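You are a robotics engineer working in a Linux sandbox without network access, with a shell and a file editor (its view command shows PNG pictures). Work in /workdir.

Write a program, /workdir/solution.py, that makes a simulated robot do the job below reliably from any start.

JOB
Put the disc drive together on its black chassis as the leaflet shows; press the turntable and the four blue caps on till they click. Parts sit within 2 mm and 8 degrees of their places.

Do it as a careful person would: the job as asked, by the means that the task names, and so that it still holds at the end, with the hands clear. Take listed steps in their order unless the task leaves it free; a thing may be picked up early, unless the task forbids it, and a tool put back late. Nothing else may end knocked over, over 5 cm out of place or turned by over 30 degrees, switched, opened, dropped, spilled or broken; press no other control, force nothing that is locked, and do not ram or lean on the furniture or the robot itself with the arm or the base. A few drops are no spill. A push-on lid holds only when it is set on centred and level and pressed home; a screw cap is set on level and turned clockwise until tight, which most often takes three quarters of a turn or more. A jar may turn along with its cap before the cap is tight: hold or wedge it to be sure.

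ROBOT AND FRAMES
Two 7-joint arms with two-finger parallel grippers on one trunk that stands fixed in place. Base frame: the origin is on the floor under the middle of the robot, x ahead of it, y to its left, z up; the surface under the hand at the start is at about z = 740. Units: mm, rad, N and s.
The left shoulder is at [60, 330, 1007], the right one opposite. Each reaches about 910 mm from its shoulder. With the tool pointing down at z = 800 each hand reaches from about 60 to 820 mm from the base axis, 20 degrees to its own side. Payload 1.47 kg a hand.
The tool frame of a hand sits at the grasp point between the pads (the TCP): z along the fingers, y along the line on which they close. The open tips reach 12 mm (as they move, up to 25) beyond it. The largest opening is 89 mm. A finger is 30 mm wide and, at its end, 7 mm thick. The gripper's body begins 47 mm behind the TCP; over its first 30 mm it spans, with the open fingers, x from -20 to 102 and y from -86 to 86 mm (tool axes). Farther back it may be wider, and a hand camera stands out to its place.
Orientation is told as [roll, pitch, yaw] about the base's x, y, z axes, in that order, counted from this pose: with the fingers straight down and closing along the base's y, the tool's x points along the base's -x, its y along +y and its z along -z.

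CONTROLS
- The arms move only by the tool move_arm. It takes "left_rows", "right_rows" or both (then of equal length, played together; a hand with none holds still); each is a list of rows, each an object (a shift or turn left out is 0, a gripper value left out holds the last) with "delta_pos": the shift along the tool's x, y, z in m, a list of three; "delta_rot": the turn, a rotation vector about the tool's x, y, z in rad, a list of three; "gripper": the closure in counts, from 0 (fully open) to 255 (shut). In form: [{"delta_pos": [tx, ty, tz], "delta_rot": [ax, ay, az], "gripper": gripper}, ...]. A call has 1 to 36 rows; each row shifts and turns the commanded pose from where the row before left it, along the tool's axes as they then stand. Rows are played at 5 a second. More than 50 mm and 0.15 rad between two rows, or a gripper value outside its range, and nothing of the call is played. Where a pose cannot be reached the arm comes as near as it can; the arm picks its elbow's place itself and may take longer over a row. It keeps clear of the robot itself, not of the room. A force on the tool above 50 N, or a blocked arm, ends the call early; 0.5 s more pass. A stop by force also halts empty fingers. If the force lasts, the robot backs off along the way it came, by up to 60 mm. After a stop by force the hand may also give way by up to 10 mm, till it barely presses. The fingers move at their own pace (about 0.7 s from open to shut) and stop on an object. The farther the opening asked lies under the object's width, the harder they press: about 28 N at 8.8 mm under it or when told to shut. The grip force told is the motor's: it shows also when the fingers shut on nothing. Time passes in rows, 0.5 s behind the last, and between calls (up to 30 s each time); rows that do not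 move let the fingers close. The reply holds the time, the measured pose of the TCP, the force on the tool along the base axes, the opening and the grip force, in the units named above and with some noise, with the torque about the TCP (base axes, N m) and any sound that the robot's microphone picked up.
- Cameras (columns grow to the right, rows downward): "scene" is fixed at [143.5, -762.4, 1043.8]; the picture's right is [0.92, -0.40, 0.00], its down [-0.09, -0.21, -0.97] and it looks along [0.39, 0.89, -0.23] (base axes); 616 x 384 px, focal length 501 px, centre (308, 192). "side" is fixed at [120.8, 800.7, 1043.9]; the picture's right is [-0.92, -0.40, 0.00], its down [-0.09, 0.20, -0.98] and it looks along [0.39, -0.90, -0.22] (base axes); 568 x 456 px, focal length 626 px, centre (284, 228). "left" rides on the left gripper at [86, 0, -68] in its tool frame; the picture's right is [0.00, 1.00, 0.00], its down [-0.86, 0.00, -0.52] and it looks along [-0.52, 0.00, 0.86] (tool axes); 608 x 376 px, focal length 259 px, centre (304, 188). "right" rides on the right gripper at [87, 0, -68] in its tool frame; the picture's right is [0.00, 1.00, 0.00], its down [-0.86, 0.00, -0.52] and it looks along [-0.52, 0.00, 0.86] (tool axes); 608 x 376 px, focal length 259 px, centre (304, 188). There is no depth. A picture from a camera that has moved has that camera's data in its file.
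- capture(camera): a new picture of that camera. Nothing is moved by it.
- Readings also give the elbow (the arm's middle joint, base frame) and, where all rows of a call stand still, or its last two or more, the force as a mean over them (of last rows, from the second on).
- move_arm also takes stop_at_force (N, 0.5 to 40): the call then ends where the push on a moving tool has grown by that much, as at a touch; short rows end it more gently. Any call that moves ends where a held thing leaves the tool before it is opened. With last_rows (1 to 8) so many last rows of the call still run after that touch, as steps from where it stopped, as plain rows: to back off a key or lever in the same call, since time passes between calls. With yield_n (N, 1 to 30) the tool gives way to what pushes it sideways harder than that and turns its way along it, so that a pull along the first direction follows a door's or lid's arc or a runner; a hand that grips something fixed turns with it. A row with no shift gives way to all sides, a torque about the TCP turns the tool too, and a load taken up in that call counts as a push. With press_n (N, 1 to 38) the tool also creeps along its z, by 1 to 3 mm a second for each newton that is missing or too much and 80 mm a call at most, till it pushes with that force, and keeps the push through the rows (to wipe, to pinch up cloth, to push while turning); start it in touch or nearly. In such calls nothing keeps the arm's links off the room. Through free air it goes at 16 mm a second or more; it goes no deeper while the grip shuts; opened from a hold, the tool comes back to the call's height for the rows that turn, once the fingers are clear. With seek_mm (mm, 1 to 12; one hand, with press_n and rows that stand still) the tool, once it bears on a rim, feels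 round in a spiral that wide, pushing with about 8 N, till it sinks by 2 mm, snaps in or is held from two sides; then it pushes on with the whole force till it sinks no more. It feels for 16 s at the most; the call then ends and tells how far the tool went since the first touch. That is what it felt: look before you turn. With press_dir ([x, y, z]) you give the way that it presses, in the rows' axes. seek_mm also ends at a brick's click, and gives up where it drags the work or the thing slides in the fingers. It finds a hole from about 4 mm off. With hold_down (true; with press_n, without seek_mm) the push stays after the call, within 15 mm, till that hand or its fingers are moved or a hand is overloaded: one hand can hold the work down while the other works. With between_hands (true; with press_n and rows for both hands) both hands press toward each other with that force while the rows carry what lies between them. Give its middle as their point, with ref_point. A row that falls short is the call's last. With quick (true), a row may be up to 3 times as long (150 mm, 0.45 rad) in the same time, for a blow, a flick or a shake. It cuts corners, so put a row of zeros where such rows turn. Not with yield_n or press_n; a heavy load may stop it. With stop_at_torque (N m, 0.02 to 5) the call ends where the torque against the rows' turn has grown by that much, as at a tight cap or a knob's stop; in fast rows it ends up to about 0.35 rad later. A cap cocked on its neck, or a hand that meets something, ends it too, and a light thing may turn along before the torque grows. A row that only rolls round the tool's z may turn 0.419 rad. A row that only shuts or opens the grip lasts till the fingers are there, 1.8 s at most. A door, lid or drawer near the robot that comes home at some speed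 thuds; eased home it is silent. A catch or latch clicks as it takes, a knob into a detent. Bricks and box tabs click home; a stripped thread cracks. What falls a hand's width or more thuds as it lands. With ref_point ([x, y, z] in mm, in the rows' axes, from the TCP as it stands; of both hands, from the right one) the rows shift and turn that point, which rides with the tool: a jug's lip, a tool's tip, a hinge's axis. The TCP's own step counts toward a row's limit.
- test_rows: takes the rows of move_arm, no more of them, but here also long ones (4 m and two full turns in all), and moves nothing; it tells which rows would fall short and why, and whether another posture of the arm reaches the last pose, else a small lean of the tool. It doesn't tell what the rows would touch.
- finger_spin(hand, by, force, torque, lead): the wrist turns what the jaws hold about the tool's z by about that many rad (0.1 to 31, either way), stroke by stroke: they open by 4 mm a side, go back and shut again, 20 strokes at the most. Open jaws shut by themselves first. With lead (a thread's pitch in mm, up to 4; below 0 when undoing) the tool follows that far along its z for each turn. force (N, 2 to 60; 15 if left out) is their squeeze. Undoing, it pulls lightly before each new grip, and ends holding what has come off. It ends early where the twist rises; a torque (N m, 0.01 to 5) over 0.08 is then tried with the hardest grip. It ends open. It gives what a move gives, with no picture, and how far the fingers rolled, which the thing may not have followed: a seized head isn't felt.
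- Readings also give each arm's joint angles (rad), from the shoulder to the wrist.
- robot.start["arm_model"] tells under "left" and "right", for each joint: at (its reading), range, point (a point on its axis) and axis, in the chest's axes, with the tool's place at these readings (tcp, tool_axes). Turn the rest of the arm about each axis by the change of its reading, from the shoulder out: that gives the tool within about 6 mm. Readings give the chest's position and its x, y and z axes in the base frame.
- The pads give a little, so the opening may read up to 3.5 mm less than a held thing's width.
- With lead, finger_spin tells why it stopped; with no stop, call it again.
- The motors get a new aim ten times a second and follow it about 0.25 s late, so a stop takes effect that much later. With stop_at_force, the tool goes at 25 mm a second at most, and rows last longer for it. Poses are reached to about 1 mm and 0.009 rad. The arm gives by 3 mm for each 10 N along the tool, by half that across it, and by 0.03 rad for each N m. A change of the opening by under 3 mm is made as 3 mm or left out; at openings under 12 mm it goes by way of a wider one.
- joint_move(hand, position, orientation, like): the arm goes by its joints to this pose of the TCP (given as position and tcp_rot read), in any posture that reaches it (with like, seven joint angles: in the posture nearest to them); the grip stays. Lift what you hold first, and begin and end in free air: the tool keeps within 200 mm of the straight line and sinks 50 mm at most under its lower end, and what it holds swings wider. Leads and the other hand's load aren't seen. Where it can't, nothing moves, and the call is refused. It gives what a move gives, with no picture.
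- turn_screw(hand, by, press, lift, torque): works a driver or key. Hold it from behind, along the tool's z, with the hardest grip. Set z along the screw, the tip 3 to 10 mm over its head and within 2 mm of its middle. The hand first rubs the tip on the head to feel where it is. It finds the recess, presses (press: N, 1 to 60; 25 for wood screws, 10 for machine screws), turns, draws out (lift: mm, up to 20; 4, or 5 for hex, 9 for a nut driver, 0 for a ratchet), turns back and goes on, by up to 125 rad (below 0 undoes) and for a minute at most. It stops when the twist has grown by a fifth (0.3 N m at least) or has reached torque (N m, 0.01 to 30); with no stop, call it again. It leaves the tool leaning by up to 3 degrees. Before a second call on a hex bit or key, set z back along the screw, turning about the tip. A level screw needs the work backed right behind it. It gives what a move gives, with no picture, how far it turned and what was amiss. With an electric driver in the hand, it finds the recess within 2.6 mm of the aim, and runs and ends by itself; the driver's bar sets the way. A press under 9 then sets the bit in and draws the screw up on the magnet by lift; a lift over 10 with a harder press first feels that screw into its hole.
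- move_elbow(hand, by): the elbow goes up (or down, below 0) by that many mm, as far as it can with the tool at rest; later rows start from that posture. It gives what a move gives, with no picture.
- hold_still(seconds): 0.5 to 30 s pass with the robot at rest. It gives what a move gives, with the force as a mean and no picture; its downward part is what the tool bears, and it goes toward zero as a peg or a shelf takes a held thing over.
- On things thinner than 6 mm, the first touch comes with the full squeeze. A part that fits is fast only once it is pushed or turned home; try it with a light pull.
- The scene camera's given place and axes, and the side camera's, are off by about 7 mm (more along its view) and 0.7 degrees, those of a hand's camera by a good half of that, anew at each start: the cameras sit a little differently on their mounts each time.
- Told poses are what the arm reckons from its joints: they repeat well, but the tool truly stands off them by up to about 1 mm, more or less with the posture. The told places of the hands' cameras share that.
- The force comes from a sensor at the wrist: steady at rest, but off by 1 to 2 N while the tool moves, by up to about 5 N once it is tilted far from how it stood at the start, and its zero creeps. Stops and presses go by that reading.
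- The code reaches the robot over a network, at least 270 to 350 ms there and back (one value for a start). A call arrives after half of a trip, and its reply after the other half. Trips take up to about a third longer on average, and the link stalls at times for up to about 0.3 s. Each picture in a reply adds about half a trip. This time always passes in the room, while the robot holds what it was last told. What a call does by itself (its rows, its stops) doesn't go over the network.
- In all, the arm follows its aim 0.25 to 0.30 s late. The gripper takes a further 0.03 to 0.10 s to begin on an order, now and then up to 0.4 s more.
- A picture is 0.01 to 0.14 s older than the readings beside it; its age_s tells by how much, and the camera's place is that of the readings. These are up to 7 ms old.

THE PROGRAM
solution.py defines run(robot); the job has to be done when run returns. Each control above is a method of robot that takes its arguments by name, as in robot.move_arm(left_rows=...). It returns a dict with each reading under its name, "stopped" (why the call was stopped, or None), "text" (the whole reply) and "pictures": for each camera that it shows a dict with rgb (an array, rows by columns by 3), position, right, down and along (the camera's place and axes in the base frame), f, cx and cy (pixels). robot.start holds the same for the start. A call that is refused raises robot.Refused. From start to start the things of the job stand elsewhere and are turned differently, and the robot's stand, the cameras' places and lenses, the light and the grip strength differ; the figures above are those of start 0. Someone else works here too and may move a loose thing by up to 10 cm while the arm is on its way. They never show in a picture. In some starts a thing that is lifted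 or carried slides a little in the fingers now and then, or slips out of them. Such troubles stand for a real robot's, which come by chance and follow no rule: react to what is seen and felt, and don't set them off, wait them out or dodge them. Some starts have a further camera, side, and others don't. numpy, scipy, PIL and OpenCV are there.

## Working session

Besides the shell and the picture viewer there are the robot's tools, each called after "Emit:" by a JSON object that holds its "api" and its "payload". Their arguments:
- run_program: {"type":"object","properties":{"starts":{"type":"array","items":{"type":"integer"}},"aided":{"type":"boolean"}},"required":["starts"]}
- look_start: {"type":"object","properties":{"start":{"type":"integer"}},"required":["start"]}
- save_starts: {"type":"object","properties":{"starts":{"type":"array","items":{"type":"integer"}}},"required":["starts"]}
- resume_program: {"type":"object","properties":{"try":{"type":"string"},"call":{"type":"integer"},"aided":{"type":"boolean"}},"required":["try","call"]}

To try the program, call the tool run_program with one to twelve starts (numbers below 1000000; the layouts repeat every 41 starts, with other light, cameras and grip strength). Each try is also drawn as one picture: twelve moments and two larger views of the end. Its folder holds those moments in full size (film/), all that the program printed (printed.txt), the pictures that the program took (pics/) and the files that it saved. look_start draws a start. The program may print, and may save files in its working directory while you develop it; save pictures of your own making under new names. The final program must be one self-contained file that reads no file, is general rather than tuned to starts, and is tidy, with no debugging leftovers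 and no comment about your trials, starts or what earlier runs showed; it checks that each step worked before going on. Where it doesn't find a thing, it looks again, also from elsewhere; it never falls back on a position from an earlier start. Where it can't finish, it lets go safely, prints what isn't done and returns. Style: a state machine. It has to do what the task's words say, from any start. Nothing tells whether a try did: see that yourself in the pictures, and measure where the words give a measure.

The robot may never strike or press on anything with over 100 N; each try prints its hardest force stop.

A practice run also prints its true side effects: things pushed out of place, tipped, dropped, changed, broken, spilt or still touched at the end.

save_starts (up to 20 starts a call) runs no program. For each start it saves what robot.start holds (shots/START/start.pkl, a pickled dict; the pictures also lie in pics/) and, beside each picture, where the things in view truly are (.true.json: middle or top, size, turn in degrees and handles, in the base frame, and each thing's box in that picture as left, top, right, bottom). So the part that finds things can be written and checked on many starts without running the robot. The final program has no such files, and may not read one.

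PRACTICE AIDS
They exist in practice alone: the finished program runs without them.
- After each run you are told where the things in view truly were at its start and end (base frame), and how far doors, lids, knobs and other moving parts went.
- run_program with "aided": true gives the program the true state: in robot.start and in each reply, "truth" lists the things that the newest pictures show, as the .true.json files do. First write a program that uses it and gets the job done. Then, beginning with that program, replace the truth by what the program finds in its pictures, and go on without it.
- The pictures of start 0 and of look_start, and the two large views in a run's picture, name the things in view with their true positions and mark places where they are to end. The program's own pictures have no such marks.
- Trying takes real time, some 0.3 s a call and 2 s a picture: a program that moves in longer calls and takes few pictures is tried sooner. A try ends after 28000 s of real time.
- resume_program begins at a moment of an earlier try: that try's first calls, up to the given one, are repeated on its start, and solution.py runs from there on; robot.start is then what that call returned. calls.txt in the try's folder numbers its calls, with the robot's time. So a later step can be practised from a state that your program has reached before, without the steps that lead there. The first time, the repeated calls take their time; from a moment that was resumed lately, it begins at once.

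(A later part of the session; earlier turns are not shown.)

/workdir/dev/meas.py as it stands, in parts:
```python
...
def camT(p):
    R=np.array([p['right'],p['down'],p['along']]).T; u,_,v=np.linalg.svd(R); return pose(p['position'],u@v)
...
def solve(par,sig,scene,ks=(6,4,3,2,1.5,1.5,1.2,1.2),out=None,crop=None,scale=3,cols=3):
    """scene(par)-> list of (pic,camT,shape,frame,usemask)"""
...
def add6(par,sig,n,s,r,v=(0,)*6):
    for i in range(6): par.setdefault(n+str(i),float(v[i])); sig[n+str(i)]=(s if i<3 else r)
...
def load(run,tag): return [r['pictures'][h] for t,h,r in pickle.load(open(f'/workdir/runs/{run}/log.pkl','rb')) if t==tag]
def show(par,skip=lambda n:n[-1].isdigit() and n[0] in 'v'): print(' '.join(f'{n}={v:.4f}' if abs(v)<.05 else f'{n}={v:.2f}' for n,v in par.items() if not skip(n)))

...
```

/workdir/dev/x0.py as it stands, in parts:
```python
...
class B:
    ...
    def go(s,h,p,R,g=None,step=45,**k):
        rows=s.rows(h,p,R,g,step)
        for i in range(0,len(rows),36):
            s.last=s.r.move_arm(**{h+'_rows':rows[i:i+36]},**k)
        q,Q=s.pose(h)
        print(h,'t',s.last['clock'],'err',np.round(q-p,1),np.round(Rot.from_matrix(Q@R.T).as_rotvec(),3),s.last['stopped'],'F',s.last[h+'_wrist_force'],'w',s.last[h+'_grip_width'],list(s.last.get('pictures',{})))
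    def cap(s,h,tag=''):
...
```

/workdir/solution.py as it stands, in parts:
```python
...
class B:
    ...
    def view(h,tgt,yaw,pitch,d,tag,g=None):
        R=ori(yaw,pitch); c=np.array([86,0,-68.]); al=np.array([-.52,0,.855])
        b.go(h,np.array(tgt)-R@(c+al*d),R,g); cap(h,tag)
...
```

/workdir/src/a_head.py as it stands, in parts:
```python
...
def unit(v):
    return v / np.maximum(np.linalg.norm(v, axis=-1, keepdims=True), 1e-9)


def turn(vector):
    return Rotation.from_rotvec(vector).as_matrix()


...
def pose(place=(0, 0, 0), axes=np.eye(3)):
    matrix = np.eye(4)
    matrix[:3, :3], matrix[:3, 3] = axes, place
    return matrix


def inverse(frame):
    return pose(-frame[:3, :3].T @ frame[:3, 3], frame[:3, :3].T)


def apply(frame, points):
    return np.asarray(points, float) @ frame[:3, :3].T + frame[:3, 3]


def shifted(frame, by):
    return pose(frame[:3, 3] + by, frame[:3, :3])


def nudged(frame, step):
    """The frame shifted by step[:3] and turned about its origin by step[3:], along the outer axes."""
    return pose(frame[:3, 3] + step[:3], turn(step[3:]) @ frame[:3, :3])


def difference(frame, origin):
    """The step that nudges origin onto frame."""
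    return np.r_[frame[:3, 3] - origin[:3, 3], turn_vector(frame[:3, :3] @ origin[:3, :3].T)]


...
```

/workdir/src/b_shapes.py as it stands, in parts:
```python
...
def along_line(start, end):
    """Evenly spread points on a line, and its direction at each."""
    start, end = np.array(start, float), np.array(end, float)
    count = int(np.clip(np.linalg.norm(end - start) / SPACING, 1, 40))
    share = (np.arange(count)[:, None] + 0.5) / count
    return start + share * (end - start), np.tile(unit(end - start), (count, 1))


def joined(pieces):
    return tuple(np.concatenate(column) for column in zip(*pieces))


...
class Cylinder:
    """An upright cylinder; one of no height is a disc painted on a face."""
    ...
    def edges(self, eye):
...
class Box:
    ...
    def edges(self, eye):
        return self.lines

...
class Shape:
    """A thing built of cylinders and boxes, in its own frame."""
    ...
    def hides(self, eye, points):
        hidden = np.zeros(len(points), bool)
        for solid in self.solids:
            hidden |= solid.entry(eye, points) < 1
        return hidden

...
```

Emit:
{"api": "run_program", "payload": {"starts": [2,4,5], "aided": true}}

```text
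start 2: the program ran to its end; ended at 106 s after 76 calls; force stops 0; side effects: none; picture: runs/007_start2/film.png
truly, at the start (base frame, mm): rubber damper middle [414.0, 174.0, 754.0], turned 170.0 degrees; rubber damper middle [322.0, 144.0, 747.0], turned 88.0 degrees; rubber damper middle [532.0, 306.0, 754.0], turned 69.0 degrees; rubber damper middle [377.0, -46.0, 754.0], turned 13.0 degrees; steel deck middle [582.0, 165.0, 764.0], turned -152.0 degrees; spindle motor middle [397.0, 9.0, 760.0], turned -6.0 degrees; feed motor middle [637.0, -311.0, 757.0], turned -141.0 degrees; small gear middle [342.0, -45.0, 754.0], turned -179.0 degrees; large gear middle [401.0, -364.0, 746.0], turned -160.0 degrees; laser sled middle [321.0, -256.0, 753.0], turned 104.0 degrees; retaining cap middle [406.0, -225.0, 754.0], turned 85.0 degrees; retaining cap middle [565.0, -121.0, 754.0], turned -99.0 degrees; retaining cap middle [324.0, 51.0, 747.0], turned -93.0 degrees; retaining cap middle [637.0, -168.0, 754.0], turned -117.0 degrees; turntable middle [426.0, -63.0, 754.0], turned 56.0 degrees; green antistatic board middle [491.0, 0.0, 747.0], turned -90.0 degrees
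truly, at the end (base frame, mm): rubber damper middle [414.0, 174.0, 754.0], turned 170.0 degrees; rubber damper middle [322.0, 144.0, 747.0], turned 88.0 degrees; rubber damper middle [532.0, 306.0, 754.0], turned 69.0 degrees; rubber damper middle [377.0, -46.0, 754.0], turned 13.0 degrees; steel deck middle [582.0, 165.0, 764.0], turned -152.0 degrees; spindle motor middle [397.0, 9.0, 760.0], turned -6.0 degrees; feed motor middle [637.0, -311.0, 757.0], turned -141.0 degrees; small gear middle [342.0, -45.0, 754.0], turned -179.0 degrees; large gear middle [401.0, -364.0, 746.0], turned -160.0 degrees; laser sled middle [321.0, -256.0, 753.0], turned 104.0 degrees; retaining cap middle [406.0, -225.0, 754.0], turned 85.0 degrees; retaining cap middle [565.0, -121.0, 754.0], turned -99.0 degrees; retaining cap middle [324.0, 51.0, 747.0], turned -93.0 degrees; retaining cap middle [637.0, -168.0, 754.0], turned -117.0 degrees; turntable middle [426.0, -63.0, 754.0], turned 56.0 degrees; drive chassis middle [531.0, 0.0, 761.0], turned -90.0 degrees
time 104.71691298484802

start 4: the program ran to its end; ended at 113 s after 76 calls; force stops 0; side effects: none; picture: runs/007_start4/film.png
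truly, at the start (base frame, mm): rubber damper middle [580.0, 187.0, 754.0], turned -5.0 degrees; rubber damper middle [612.0, 223.0, 754.0], turned -177.0 degrees; rubber damper middle [559.0, 151.0, 754.0], turned -74.0 degrees; rubber damper middle [375.0, 101.0, 754.0], turned -13.0 degrees; steel deck middle [490.0, 319.0, 763.0], turned 87.0 degrees; spindle motor middle [624.0, 57.0, 760.0], turned 109.0 degrees; feed motor middle [411.0, -293.0, 757.0], turned -128.0 degrees; small gear middle [445.0, 179.0, 754.0], turned -30.0 degrees; large gear middle [366.0, 149.0, 754.0], turned -98.0 degrees; laser sled middle [639.0, -78.0, 756.0], turned -38.0 degrees; retaining cap middle [323.0, -214.0, 746.0], turned -23.0 degrees; retaining cap middle [654.0, -150.0, 746.0], turned -109.0 degrees; retaining cap middle [475.0, -102.0, 754.0], turned 12.0 degrees; retaining cap middle [437.0, 110.0, 754.0], turned -83.0 degrees; turntable middle [547.0, -209.0, 754.0], turned -26.0 degrees; green antistatic board middle [491.0, 50.0, 747.0], turned -90.0 degrees
truly, at the end (base frame, mm): rubber damper middle [580.0, 187.0, 754.0], turned -5.0 degrees; rubber damper middle [612.0, 223.0, 754.0], turned -177.0 degrees; rubber damper middle [559.0, 151.0, 754.0], turned -74.0 degrees; rubber damper middle [375.0, 101.0, 754.0], turned -13.0 degrees; steel deck middle [490.0, 319.0, 763.0], turned 87.0 degrees; spindle motor middle [624.0, 57.0, 760.0], turned 109.0 degrees; feed motor middle [411.0, -293.0, 757.0], turned -128.0 degrees; small gear middle [445.0, 179.0, 754.0], turned -30.0 degrees; large gear middle [366.0, 149.0, 754.0], turned -98.0 degrees; laser sled middle [639.0, -78.0, 756.0], turned -38.0 degrees; retaining cap middle [323.0, -214.0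, 746.0], turned -23.0 degrees; retaining cap middle [654.0, -150.0, 746.0], turned -109.0 degrees; retaining cap middle [475.0, -102.0, 754.0], turned 12.0 degrees; retaining cap middle [437.0, 110.0, 754.0], turned -83.0 degrees; turntable middle [547.0, -209.0, 754.0], turned -26.0 degrees; drive chassis middle [531.0, 50.0, 761.0], turned -90.0 degrees
time 104.8355941772461

start 5: the program ran to its end; ended at 106 s after 76 calls; force stops 0; side effects: none; picture: runs/007_start5/film.png
truly, at the start (base frame, mm): rubber damper middle [357.0, 105.0, 754.0], turned -24.0 degrees; rubber damper middle [435.0, 114.0, 754.0], turned 120.0 degrees; rubber damper middle [321.0, 327.0, 746.0], turned 163.0 degrees; rubber damper middle [483.0, -127.0, 754.0], turned 77.0 degrees; steel deck middle [519.0, 323.0, 764.0], turned -60.0 degrees; spindle motor middle [430.0, -76.0, 760.0], turned -66.0 degrees; feed motor middle [584.0, -83.0, 757.0], turned 114.0 degrees; small gear middle [352.0, -287.0, 754.0], turned -104.0 degrees; large gear middle [582.0, 167.0, 754.0], turned -128.0 degrees; laser sled middle [396.0, 8.0, 756.0], turned 39.0 degrees; retaining cap middle [535.0, -294.0, 754.0], turned -143.0 degrees; retaining cap middle [406.0, -238.0, 754.0], turned 71.0 degrees; retaining cap middle [345.0, -33.0, 754.0], turned 5.0 degrees; retaining cap middle [366.0, -222.0, 754.0], turned -111.0 degrees; turntable middle [511.0, -240.0, 754.0], turned 158.0 degrees; green antistatic board middle [491.0, 50.0, 747.0], turned -90.0 degrees
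truly, at the end (base frame, mm): rubber damper middle [357.0, 105.0, 754.0], turned -24.0 degrees; rubber damper middle [435.0, 114.0, 754.0], turned 120.0 degrees; rubber damper middle [321.0, 327.0, 746.0], turned 163.0 degrees; rubber damper middle [483.0, -127.0, 754.0], turned 77.0 degrees; steel deck middle [519.0, 323.0, 764.0], turned -60.0 degrees; spindle motor middle [430.0, -76.0, 760.0], turned -66.0 degrees; feed motor middle [584.0, -83.0, 757.0], turned 114.0 degrees; small gear middle [352.0, -287.0, 754.0], turned -104.0 degrees; large gear middle [582.0, 167.0, 754.0], turned -128.0 degrees; laser sled middle [396.0, 8.0, 756.0], turned 39.0 degrees; retaining cap middle [535.0, -294.0, 754.0], turned -143.0 degrees; retaining cap middle [406.0, -238.0, 754.0], turned 71.0 degrees; retaining cap middle [345.0, -33.0, 754.0], turned 5.0 degrees; retaining cap middle [366.0, -222.0, 754.0], turned -111.0 degrees; turntable middle [511.0, -240.0, 754.0], turned 158.0 degrees; drive chassis middle [531.0, 50.0, 761.0], turned -90.0 degrees
time 97.96514987945557
```

```bash
cd /workdir/dev; ls ../runs; cat > m4.py <<'E'
from meas import *
import glob
def toolT(v,h): r=v['reading']; return pose(r[h+'_position'],Rotation.from_euler('xyz',r[h+'_tcp_rot']).as_matrix()@np.diag([-1.,1,-1]))
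if __name__=='__main__':
  for run in sorted(glob.glob('../runs/00[789]*')):
    L=pickle.load(open(run+'/log.pkl','rb'))
    for hand in('left','right'):
        M=[inverse(toolT(r['pictures'][h],h))@camT(r['pictures'][h]) for t,h,r in L if h==hand]
        print(run,hand,np.mean([m[:3,3] for m in M],0).round(2),np.std([m[:3,3] for m in M],0).round(2),np.mean([m[:3,2] for m in M],0).round(4),np.std([m[:3,2] for m in M],0).round(4),[r['pictures'][h]['reading'][h+'_position'] for t,h,r in L if h==hand and t=='touch'])
    print(np.round([m[:3,3] for m in M],1).T)
E
python3 m4.py
```

```text
004_start0
005_start0
006_start27
007_start2
007_start4
007_start5
../runs/007_start2 left [ 86.27   0.47 -67.85] [0.55 0.67 0.28] [-5.17e-01  1.00e-04  8.56e-01] [0.0004 0.0007 0.0003] [[531.1, -0.2, 776.6]]
../runs/007_start2 right [ 8.634e+01 -3.000e-02 -6.847e+01] [0.28 0.28 0.17] [-5.17e-01  4.00e-04  8.56e-01] [0.0005 0.0006 0.0003] [[531.3, -0.1, 777.4]]
[[ 86.1  85.7  86.4  86.2  86.8  86.7  86.4  86.4  86.3  86.4  86.2]
 [ -0.1  -0.2   0.2   0.3   0.2   0.3   0.3  -0.3  -0.5  -0.3  -0.3]
 [-68.5 -68.4 -68.5 -68.1 -68.4 -68.3 -68.7 -68.4 -68.7 -68.7 -68.5]]
../runs/007_start4 left [ 87.05  -0.15 -67.79] [0.48 0.85 0.22] [-5.174e-01 -4.000e-04  8.557e-01] [0.0004 0.0003 0.0003] [[530.8, 51.0, 777.1]]
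../runs/007_start4 right [ 8.684e+01  6.000e-02 -6.835e+01] [0.25 0.38 0.13] [-5.169e-01 -1.000e-04  8.560e-01] [0.0005 0.0007 0.0003] [[531.4, 49.8, 777.5]]
[[ 86.6  86.6  87.1  86.6  87.1  86.6  87.   87.   87.3  86.9  86.6]
 [  0.1   0.1   0.   -0.2  -0.4  -0.8   0.1   0.5   0.3   0.4   0.5]
 [-68.1 -68.3 -68.3 -68.4 -68.6 -68.4 -68.3 -68.3 -68.2 -68.5 -68.5]]
../runs/007_start5 left [ 86.96  -0.62 -67.91] [0.67 0.98 0.25] [-5.168e-01  3.000e-04  8.561e-01] [0.0005 0.0009 0.0003] [[532.0, 49.9, 777.1]]
../runs/007_start5 right [ 8.702e+01  2.000e-02 -6.852e+01] [0.44 0.44 0.22] [-5.173e-01 -4.000e-04  8.558e-01] [0.0009 0.0007 0.0005] [[531.1, 50.6, 777.4]]
[[ 87.3  86.6  86.8  86.7  86.5  86.4  87.5  87.4  87.6  87.6  87. ]
 [  0.4   0.4  -0.4  -0.4  -0.4  -0.5  -0.5   0.5   0.4   0.5   0.3]
 [-68.6 -68.8 -68.5 -68.7 -68.6 -68.4 -68.5 -68.2 -68.1 -68.5 -68.8]]
```

```bash
cd /workdir/dev
cat > m5.py <<'E'
from m4 import *
np.set_printoptions(linewidth=200,suppress=True)
for run in ('007_start2','007_start5'):
    L=pickle.load(open('../runs/'+run+'/log.pkl','rb'))
    for hand in('left','right'):
        V=[r['pictures'][h] for t,h,r in L if h==hand]
        A=np.concatenate([np.c_[camT(v)[:3,:3],np.eye(3)] for v in V]); b=np.concatenate([camT(v)[:3,3]-toolT(v,hand)[:3,3] for v in V])
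        x=np.linalg.lstsq(A,b,rcond=None)[0]; Rm=np.array([[0,1,0],[-.856,0,-.517],[-.517,0,.856]]).T
        print(run,hand,'mount',(Rm@x[:3]).round(2),'base offset',x[3:].round(2),'res',(A@x-b).std().round(2))
E
python3 m5.py
```

```text
007_start2 left mount [ 86.5    0.02 -68.07] base offset [-0.3   1.01 -0.2 ] res 0.14
007_start2 right mount [ 86.45  -0.01 -67.79] base offset [ 0.41 -0.18  0.66] res 0.12
007_start5 left mount [ 86.58  -0.05 -67.93] base offset [ 0.05 -1.36 -0.03] res 0.14
007_start5 right mount [ 86.52   0.   -67.51] base offset [-0.51  0.33  1.16] res 0.12
```

```bash
cd /workdir
cat > src/d_vision.py <<'E'
# ---------------------------------------------------------------- pictures and edge fitting

CAMERA_AXES = np.array([[0, 1, 0], [-0.856, 0, -0.517], [-0.517, 0, 0.856]]).T
MOUNT = pose((86.5, 0, -68), Rotation.from_matrix(CAMERA_AXES).as_matrix())
FAINT = 10.0


class View:
    """A hand camera's picture, with the tool's pose and the camera's place on the tool."""

    def __init__(self, picture, place, opening, mount):
        axes = np.array([picture["right"], picture["down"], picture["along"]]).T
        self.tool = pose(place, Rotation.from_matrix(axes).as_matrix() @ MOUNT[:3, :3].T)
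        self.mount, self.opening = mount, opening
        self.focal = picture["f"]
        self.middle = np.array([picture["cx"], picture["cy"]]) - 0.5
        self.rgb = cv2.GaussianBlur(np.asarray(picture["rgb"], np.float32), (0, 0), 0.6)
        self.size = np.array(self.rgb.shape[1::-1])
        across, down = (cv2.Sobel(self.rgb, cv2.CV_32F, *d, scale=1 / 8) for d in ((1, 0), (0, 1)))
        self.tensor = np.dstack([(a * b).sum(2) for a, b in ((across, across), (across, down), (down, down))])
        self.gripper = gripper_outline(opening)

    @property
    def camera(self):
        return self.tool @ self.mount

    @property
    def eye(self):
        return self.camera[:3, 3]

    def project(self, points):
        local = apply(inverse(self.camera), points)
        return self.focal * local[..., :2] / np.maximum(local[..., 2:], 1.0) + self.middle

    def rays(self, pixels):
        flat = (np.asarray(pixels, float) - self.middle) / self.focal
        return np.concatenate([flat, np.ones_like(flat[..., :1])], -1) @ self.camera[:3, :3].T

    def on_level(self, pixels, height):
        rays = self.rays(pixels)
        return self.eye + rays * (height - self.eye[2]) / np.minimum(rays[..., 2:], -1e-3)

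    def frames(self, points, border=3):
        pixels = self.project(points)
        return ((pixels > border) & (pixels < self.size - 1 - border)).all(-1)

    def shows(self, points, blockers=()):
        """Which points lie in the picture with neither the fingers nor a blocker in front of them."""
        seen = self.frames(points)
        for shape, frame in ((self.gripper, self.tool), *blockers):
            into = inverse(frame)
            seen &= ~shape.hides(apply(into, self.eye), apply(into, points))
        return seen

    def sample(self, image, pixels, interpolation=cv2.INTER_LINEAR):
        pixels = np.asarray(pixels, np.float32)
        return cv2.remap(image, pixels[..., 0], pixels[..., 1], interpolation, borderMode=cv2.BORDER_REPLICATE)


class Outline:
    """Where a shape's edges fall in a view, and how they move when the shape does."""

    def __init__(self, view, shape, frame, blockers=(), own=False):
        self.view = view
        points, directions = shape.edges(apply(inverse(frame), view.eye))
        points, directions = apply(frame, points), directions @ frame[:3, :3].T
        tangents = view.project(points + 0.1 * directions) - view.project(points)
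        keep = view.frames(points) if own else view.shows(points, blockers)
        keep &= np.linalg.norm(tangents, axis=1) > 0.01
        self.points = points[keep]
        self.pixels = view.project(self.points)
        self.tangents = unit(tangents[keep])
        self.normals = self.tangents[:, ::-1] * [-1, 1]
        self.flow = np.stack([view.project(self.points + 0.01 * axis) - self.pixels for axis in np.eye(3)], 2) * 100
        self.push = np.einsum("ni,nij->nj", self.normals, self.flow)

    def __len__(self):
        return len(self.points)

    def slopes(self, pivot):
        """Pixels across each edge for a shift along, and a turn about, each axis through the pivot."""
        return np.hstack([self.push, np.cross(self.points - pivot, self.push)])

    def support(self, shifts):
        """For each shift of the shape, the summed evidence (0 to 1 a point) of edges that run its way."""
        if not len(self):
            return np.zeros(len(shifts))
        tensor = self.view.sample(self.view.tensor, self.pixels + np.einsum("nij,kj->kni", self.flow, shifts))
        across, along = (np.sqrt(np.maximum((tensor * np.stack([a * a, 2 * a * b, b * b], 1)).sum(2), 0))
                         for a, b in (self.normals.T, self.tangents.T))
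        strength = np.maximum(across - along, 0)
        return (strength / (strength + FAINT)).sum(1)

    def gaps(self, reach):
        """The distance in pixels to the best edge within reach across each point, and its weight."""
        if not len(self):
            return np.zeros(0), np.zeros(0)
        steps = np.arange(-reach - 0.75, reach + 0.76, 0.25)
        line = self.pixels[:, None] + steps[:, None] * self.normals[:, None]
        colours = sum(self.view.sample(self.view.rgb, line + side * self.tangents[:, None], cv2.INTER_CUBIC)
                      for side in (-1, 0, 1)) / 3
        slope, steps = np.linalg.norm(colours[:, 4:] - colours[:, :-4], axis=2), steps[3:-3]
        before, at, after = slope[:, :-2], slope[:, 1:-1], slope[:, 2:]
        strength = (at > before) * (at >= after) * at / (at + 1.5 * FAINT)
        best = np.arange(len(self)), (strength * np.exp(-(steps / reach) ** 2)).argmax(1)
        bend = np.minimum(before[best] - 2 * at[best] + after[best], -1e-6)
        gaps = steps[best[1]] + 0.25 * np.clip(0.5 * (before[best] - after[best]) / bend, -1, 1)
        return gaps, np.where(strength[best] > 0.15, strength[best], 0)


def robust_step(slopes, gaps, weights, reach, pull, spread):
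    """The step that closes the gaps, outliers aside, and lies within about spread of pull."""
    step = np.zeros(len(spread))
    for _ in range(6):
        weighted = slopes.T * weights / (1 + ((gaps - slopes @ step) / (0.35 * reach)) ** 2)
        step = np.linalg.solve(weighted @ slopes + np.diag(spread ** -2.0), weighted @ gaps + pull / spread ** 2)
    return step


def slide(shape, frame, views, span, blockers=(), depth=0.0):
    """The frame shifted, by up to span sideways and depth in height, to where its edges fit best."""
    sideways = np.linspace(-span, span, 2 * int(min(span / 0.5, 14)) + 1)
    heights = np.linspace(-depth, depth, 2 * int(min(depth / 0.8, 4)) + 1)
    shifts = np.array(list(itertools.product(sideways, sideways, heights)))
    support = sum(Outline(view, shape, frame, blockers).support(shifts) for view in views)
    return shifted(frame, shifts[np.argmax(support)])


def refine(shape, frame, views, spread, blockers=(), prior=None, reaches=(2.5, 1.8, 1.3, 1.0)):
    """The frame that fits the edges best. spread holds the doubt of the prior: sideways, in height, in
    tilt and in yaw. Outlines may look a little swollen or shrunk, which says nothing about distance."""
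    prior = frame if prior is None else prior
    sideways, height, tilt, yaw = spread
    spread = np.array([sideways, sideways, height, tilt, tilt, yaw, 0.3 / np.linalg.norm(shape.high - shape.low)])
    for reach in reaches:
        outlines = [Outline(view, shape, frame, blockers) for view in views]
        middle = apply(frame, (shape.low + shape.high) / 2)
        slopes = np.vstack([np.c_[o.slopes(frame[:3, 3]), (o.push * (o.points - middle)).sum(1)] for o in outlines])
        gaps, weights = joined([o.gaps(reach) for o in outlines])
        step = robust_step(slopes, gaps, weights, reach, np.r_[difference(prior, frame), 0], spread)
        frame = nudged(frame, step[:6])
    return frame


def edge_score(shape, frame, views, blockers=()):
    """The mean evidence for the shape's visible edges, 0 to 1."""
    outlines = [Outline(view, shape, frame, blockers) for view in views]
    return sum(o.support(np.zeros((1, 3)))[0] for o in outlines) / (sum(map(len, outlines)) + 5)

E
cat > src/c_models.py <<'E'
def tip_reach(opening):
    return np.sqrt(55 ** 2 - (opening / 2 - 9.4) ** 2) - 30

def gripper_outline(opening):
    tip, half = tip_reach(opening), opening / 2
    return Shape(*[Box(length, thickness, tip - far, tip - near, at=(0, side * (half + inner + thickness / 2)))
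                   for side in (-1, 1)
                   for length, inner, thickness, near, far in ((32, -0.3, 8, -0.7, 60), (32, 3, 10, 13, 60), (40, 3, 40, 34, 80))])
POSTS = [(x, y) for x in (-55, 55) for y in (-41, 41)]
CHASSIS = Shape(Box(156, 126, 0, 4), *[Box(156, 3, 0, 11, at=(0, y)) for y in (-61.5, 61.5)],
                *[Box(3, 126, 0, 11, at=(x, 0)) for x in (-76.5, 76.5)], *[Cylinder(2, 4, 25.3, at=at) for at in POSTS])
E
cat > dev/lib.py <<'E'
import glob,pickle,sys
for _f in sorted(glob.glob('/workdir/src/*.py')): exec(compile(open(_f).read(),_f,'exec'))
np.set_printoptions(linewidth=200,suppress=True,precision=2)
def draw(view,items,scale=3,box=None):
    im=cv2.resize(view.rgb.clip(0,255).astype('u1'),None,fx=scale,fy=scale,interpolation=cv2.INTER_CUBIC); pts=[]
    for it in items:
        o=Outline(view,*it); pts.append(o.pixels)
        for u in (o.pixels+.5)*scale: cv2.circle(im,tuple(np.int32(u)),1 if scale>3 else 0,(255,0,255),-1)
    if box:
        p=np.vstack(pts); c=(p.min(0)+p.max(0))/2*scale if len(p) else np.array([304,188])*scale; w,h=box
        im=cv2.copyMakeBorder(im,h,h,w,w,0); x,y=np.int32(c)+[w//2,h//2]; im=im[y:y+h,x:x+w]
    return im
def sheet(ims,cols,out='/tmp/a.png'):
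    ims=list(ims)
    while len(ims)%cols: ims.append(ims[0]*0)
    cv2.imwrite(out,np.vstack([np.hstack(ims[i:i+cols]) for i in range(0,len(ims),cols)])[...,::-1])
E
cd dev; cat > m6.py <<'E'
from lib import *
res={}
for run,c in (('007_start2',(531,0)),('007_start4',(531,50)),('007_start5',(531,50))):
  L=pickle.load(open('../runs/'+run+'/log.pkl','rb'))
  for hand in('left','right'):
   for mode in (1,0):
    def mk(p):
        v=View(p,p['reading'][hand+'_position'],p['reading'][hand+'_grip_width'],MOUNT)
        if mode: v.tool[:3,3]=p['position']-v.tool[:3,:3]@MOUNT[:3,3]
        return v
    V=[mk(r['pictures'][h]) for t,h,r in L if h==hand and t=='chassis']
    F0=pose((*c,748),turn(-Z*np.pi/2)); F=F0; M=MOUNT
    for reach in(14,10,7,5,3,2,1.5,1.2,1,1):
        O=[Outline(v,CHASSIS,F) for v in V]
        S=np.vstack([np.c_[o.slopes(F[:3,3]),-o.slopes(o.view.eye)@np.kron(np.eye(2),o.view.tool[:3,:3])] for o in O]); g,w=joined([o.gaps(reach) for o in O])
        st=robust_step(S,g,w,reach,np.r_[difference(F0,F),difference(MOUNT,M)],np.array([3,3,3,.003,.003,.02,5,5,5,.01,.01,.01]))
        F=nudged(F,st[:6]); M=nudged(M,st[6:])
        for v in V: v.mount=M
    per=np.array([difference(refine(CHASSIS,F,[v],(1,1,.001,.003),reaches=(1.2,1)),F) for v in V])
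    print(run,hand,'cam' if mode else 'tcp',difference(F,F0)*[1,1,1,1e3,1e3,1e3],difference(M,MOUNT)*[1,1,1,1e3,1e3,1e3],'per view',per[:,:3].std(0),round(edge_score(CHASSIS,F,V),2))
    res[run,hand]=M
pickle.dump(res,open('/tmp/mounts.pkl','wb'))
E
python3 m6.py
```

```text
007_start2 left cam [-0.44  1.29  0.37  0.56 -0.4  -0.6 ] [ 0.88 -0.33 -9.03  0.61 -1.39  2.94] per view [0.09 0.24 0.19] 0.58
007_start2 left tcp [-0.25  0.26  1.03  1.37  0.17 -0.41] [ 0.86 -0.73 -9.54 -1.76 -1.51  2.44] per view [0.07 0.13 0.14] 0.59
007_start2 right cam [ 0.45  0.33  1.02 -0.12 -0.06  2.53] [ 0.39  6.43  1.36 -1.61  4.31 -9.5 ] per view [0.09 0.08 0.22] 0.52
007_start2 right tcp [ 0.06  0.4   0.57  2.16 -3.14  1.83] [-0.04  6.16  1.14 -3.57  6.28 -9.08] per view [0.08 0.1  0.16] 0.52
007_start4 left cam [-0.69 -0.67  1.49  0.76 -0.03  4.07] [ 2.38  1.36 -3.4   5.53  6.25 -0.42] per view [0.15 0.17 0.17] 0.55
007_start4 left tcp [-0.    0.2   1.6  -0.74 -0.19  6.14] [ 2.47  0.89 -3.25  4.82  5.61 -2.49] per view [0.07 0.17 0.11] 0.55
007_start4 right cam [-0.6   0.86  1.23  1.3   0.16  6.51] [-3.51 -2.86 -1.26 -1.45  3.74 -3.73] per view [0.14 0.11 0.15] 0.61
007_start4 right tcp [-0.7   0.51 -0.08 -0.4  -1.28 -1.46] [-3.69 -2.33 -0.54 -2.17  4.72  5.11] per view [0.21 0.09 0.16] 0.6
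007_start5 left cam [-0.14 -1.23  1.1   1.74  1.02 -3.09] [ 3.34  1.58 -4.13  1.63 -2.98  1.82] per view [0.18 0.16 0.2 ] 0.57
007_start5 left tcp [-0.19  0.14  1.09  1.99  1.89 -4.99] [ 3.4   1.89 -4.08  2.39 -2.7   3.84] per view [0.13 0.19 0.17] 0.57
007_start5 right cam [-0.5   0.34  2.51  0.25  1.03  6.59] [ 0.54 -2.45 -1.28  2.27 -4.55 -8.59] per view [0.13 0.13 0.11] 0.56
007_start5 right tcp [0.05 0.02 0.83 0.14 1.9  2.45] [ 0.49 -1.99 -0.27  2.38 -4.32 -4.42] per view [0.19 0.18 0.16] 0.56
```

```bash
cd /workdir/dev; cat > m7.py <<'E'
from m4 import *
from types import SimpleNamespace as NS
M=pickle.load(open('/tmp/mounts.pkl','rb'))
CA=Rotation.from_matrix(np.array([[0,1,0],[-0.856,0,-0.517],[-0.517,0,0.856]]).T).as_matrix()
par=dict(a=15.5,p=1.5,t=7,d=0,s=17,t2=10,b=15,h0=0,h1=0,h2=0,z0=0,z1=0,z2=0);sig={k:1 for k in par}; V=[]
for i,(run,hand) in enumerate(M):
    add6(par,sig,f'v{i}_',.4,.004)
    for j,v in enumerate([r['pictures'][h] for t,h,r in pickle.load(open('../runs/'+run+'/log.pkl','rb')) if h==hand and t=='fingers']):
        V.append((v,i,j,M[run,hand],v['reading'][hand+'_grip_width']))
print([v[4] for v in V])
class Lines:
    def __init__(s,L): s.l=joined([along_line(*l) for l in L]); s.top=s.bottom=0
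    def edges(s,eye): return s.l
    def bounds(s): return np.zeros(3),np.ones(3)
def fingers(p,w,j):
    tip=np.sqrt(55**2-(w/2-9.4)**2)-30+p[f'z{j}']; h=w/2+p[f'h{j}']; p=NS(**p); L=[]
    for s in(-1,1):
        L+=[((p.a,s*(h+2.2),tip),(p.a,s*(h+5.6),tip)),((p.a,s*(h+p.t),tip-1),(p.a,s*(h+p.t),tip-13)),((p.a,s*(h+p.t2),tip-19),(p.a,s*(h+p.t2),tip-33)),((12,s*h,tip-p.d),(-12,s*h,tip-p.d)),((-p.b,s*h,tip-4),(-p.b,s*h,tip-32))]
    return Shape(Lines(L))
sig['p']=sig['s']=0; par['a']=16; sig['a']=.01
def scene(p): return [(v,nudged(m,six(p,f'v{i}_')),fingers(p,w,j),np.eye(4),0) for v,i,j,m,w in V]
par=solve(par,sig,scene,ks=(5,4,3,2,1.5,1.2,1.2)); show(par)
print(np.round([six(par,f'v{i}_')*[1,1,1,1e3,1e3,1e3] for i in range(6)],1))
for v in V: v[0]['rgb']=(255*(v[0]['rgb']/255.)**.6).astype('u1')
solve(par,{'a':1e-6},lambda p:[scene(p)[i] for i in (0,1,2,5)],ks=(1,),out='/tmp/a.png',crop=(950,400),cols=2,scale=2)
E
python3 m7.py
```

```text
[88.8, 44.4, 19.2, 88.8, 44.4, 19.2, 88.7, 44.7, 18.8, 88.7, 44.1, 18.8, 88.8, 44.5, 19.2, 88.8, 43.9, 18.9]
n 1634 mad 0.105
a=16.00 p=1.50 t=6.92 d=-1.14 s=17.00 t2=10.34 b=14.84 h0=0.56 h1=0.26 h2=0.23 z0=-3.18 z1=-2.78 z2=-2.67
[[ 0.2 -0.1  0.5 -0.2  4.4  0.3]
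 [ 0.4  0.   0.1  1.   3.2 -0.1]
 [-0.1 -0.1  0.9 -2.6  7.9  4.9]
 [ 0.7 -0.3 -0.4  0.5 -1.1 -2. ]
 [ 0.1 -0.4  0.3 -0.3  4.6 -2.4]
 [ 0.4  0.1 -0.  -0.3  2.3  3.4]]
n 350 mad 0.084
```

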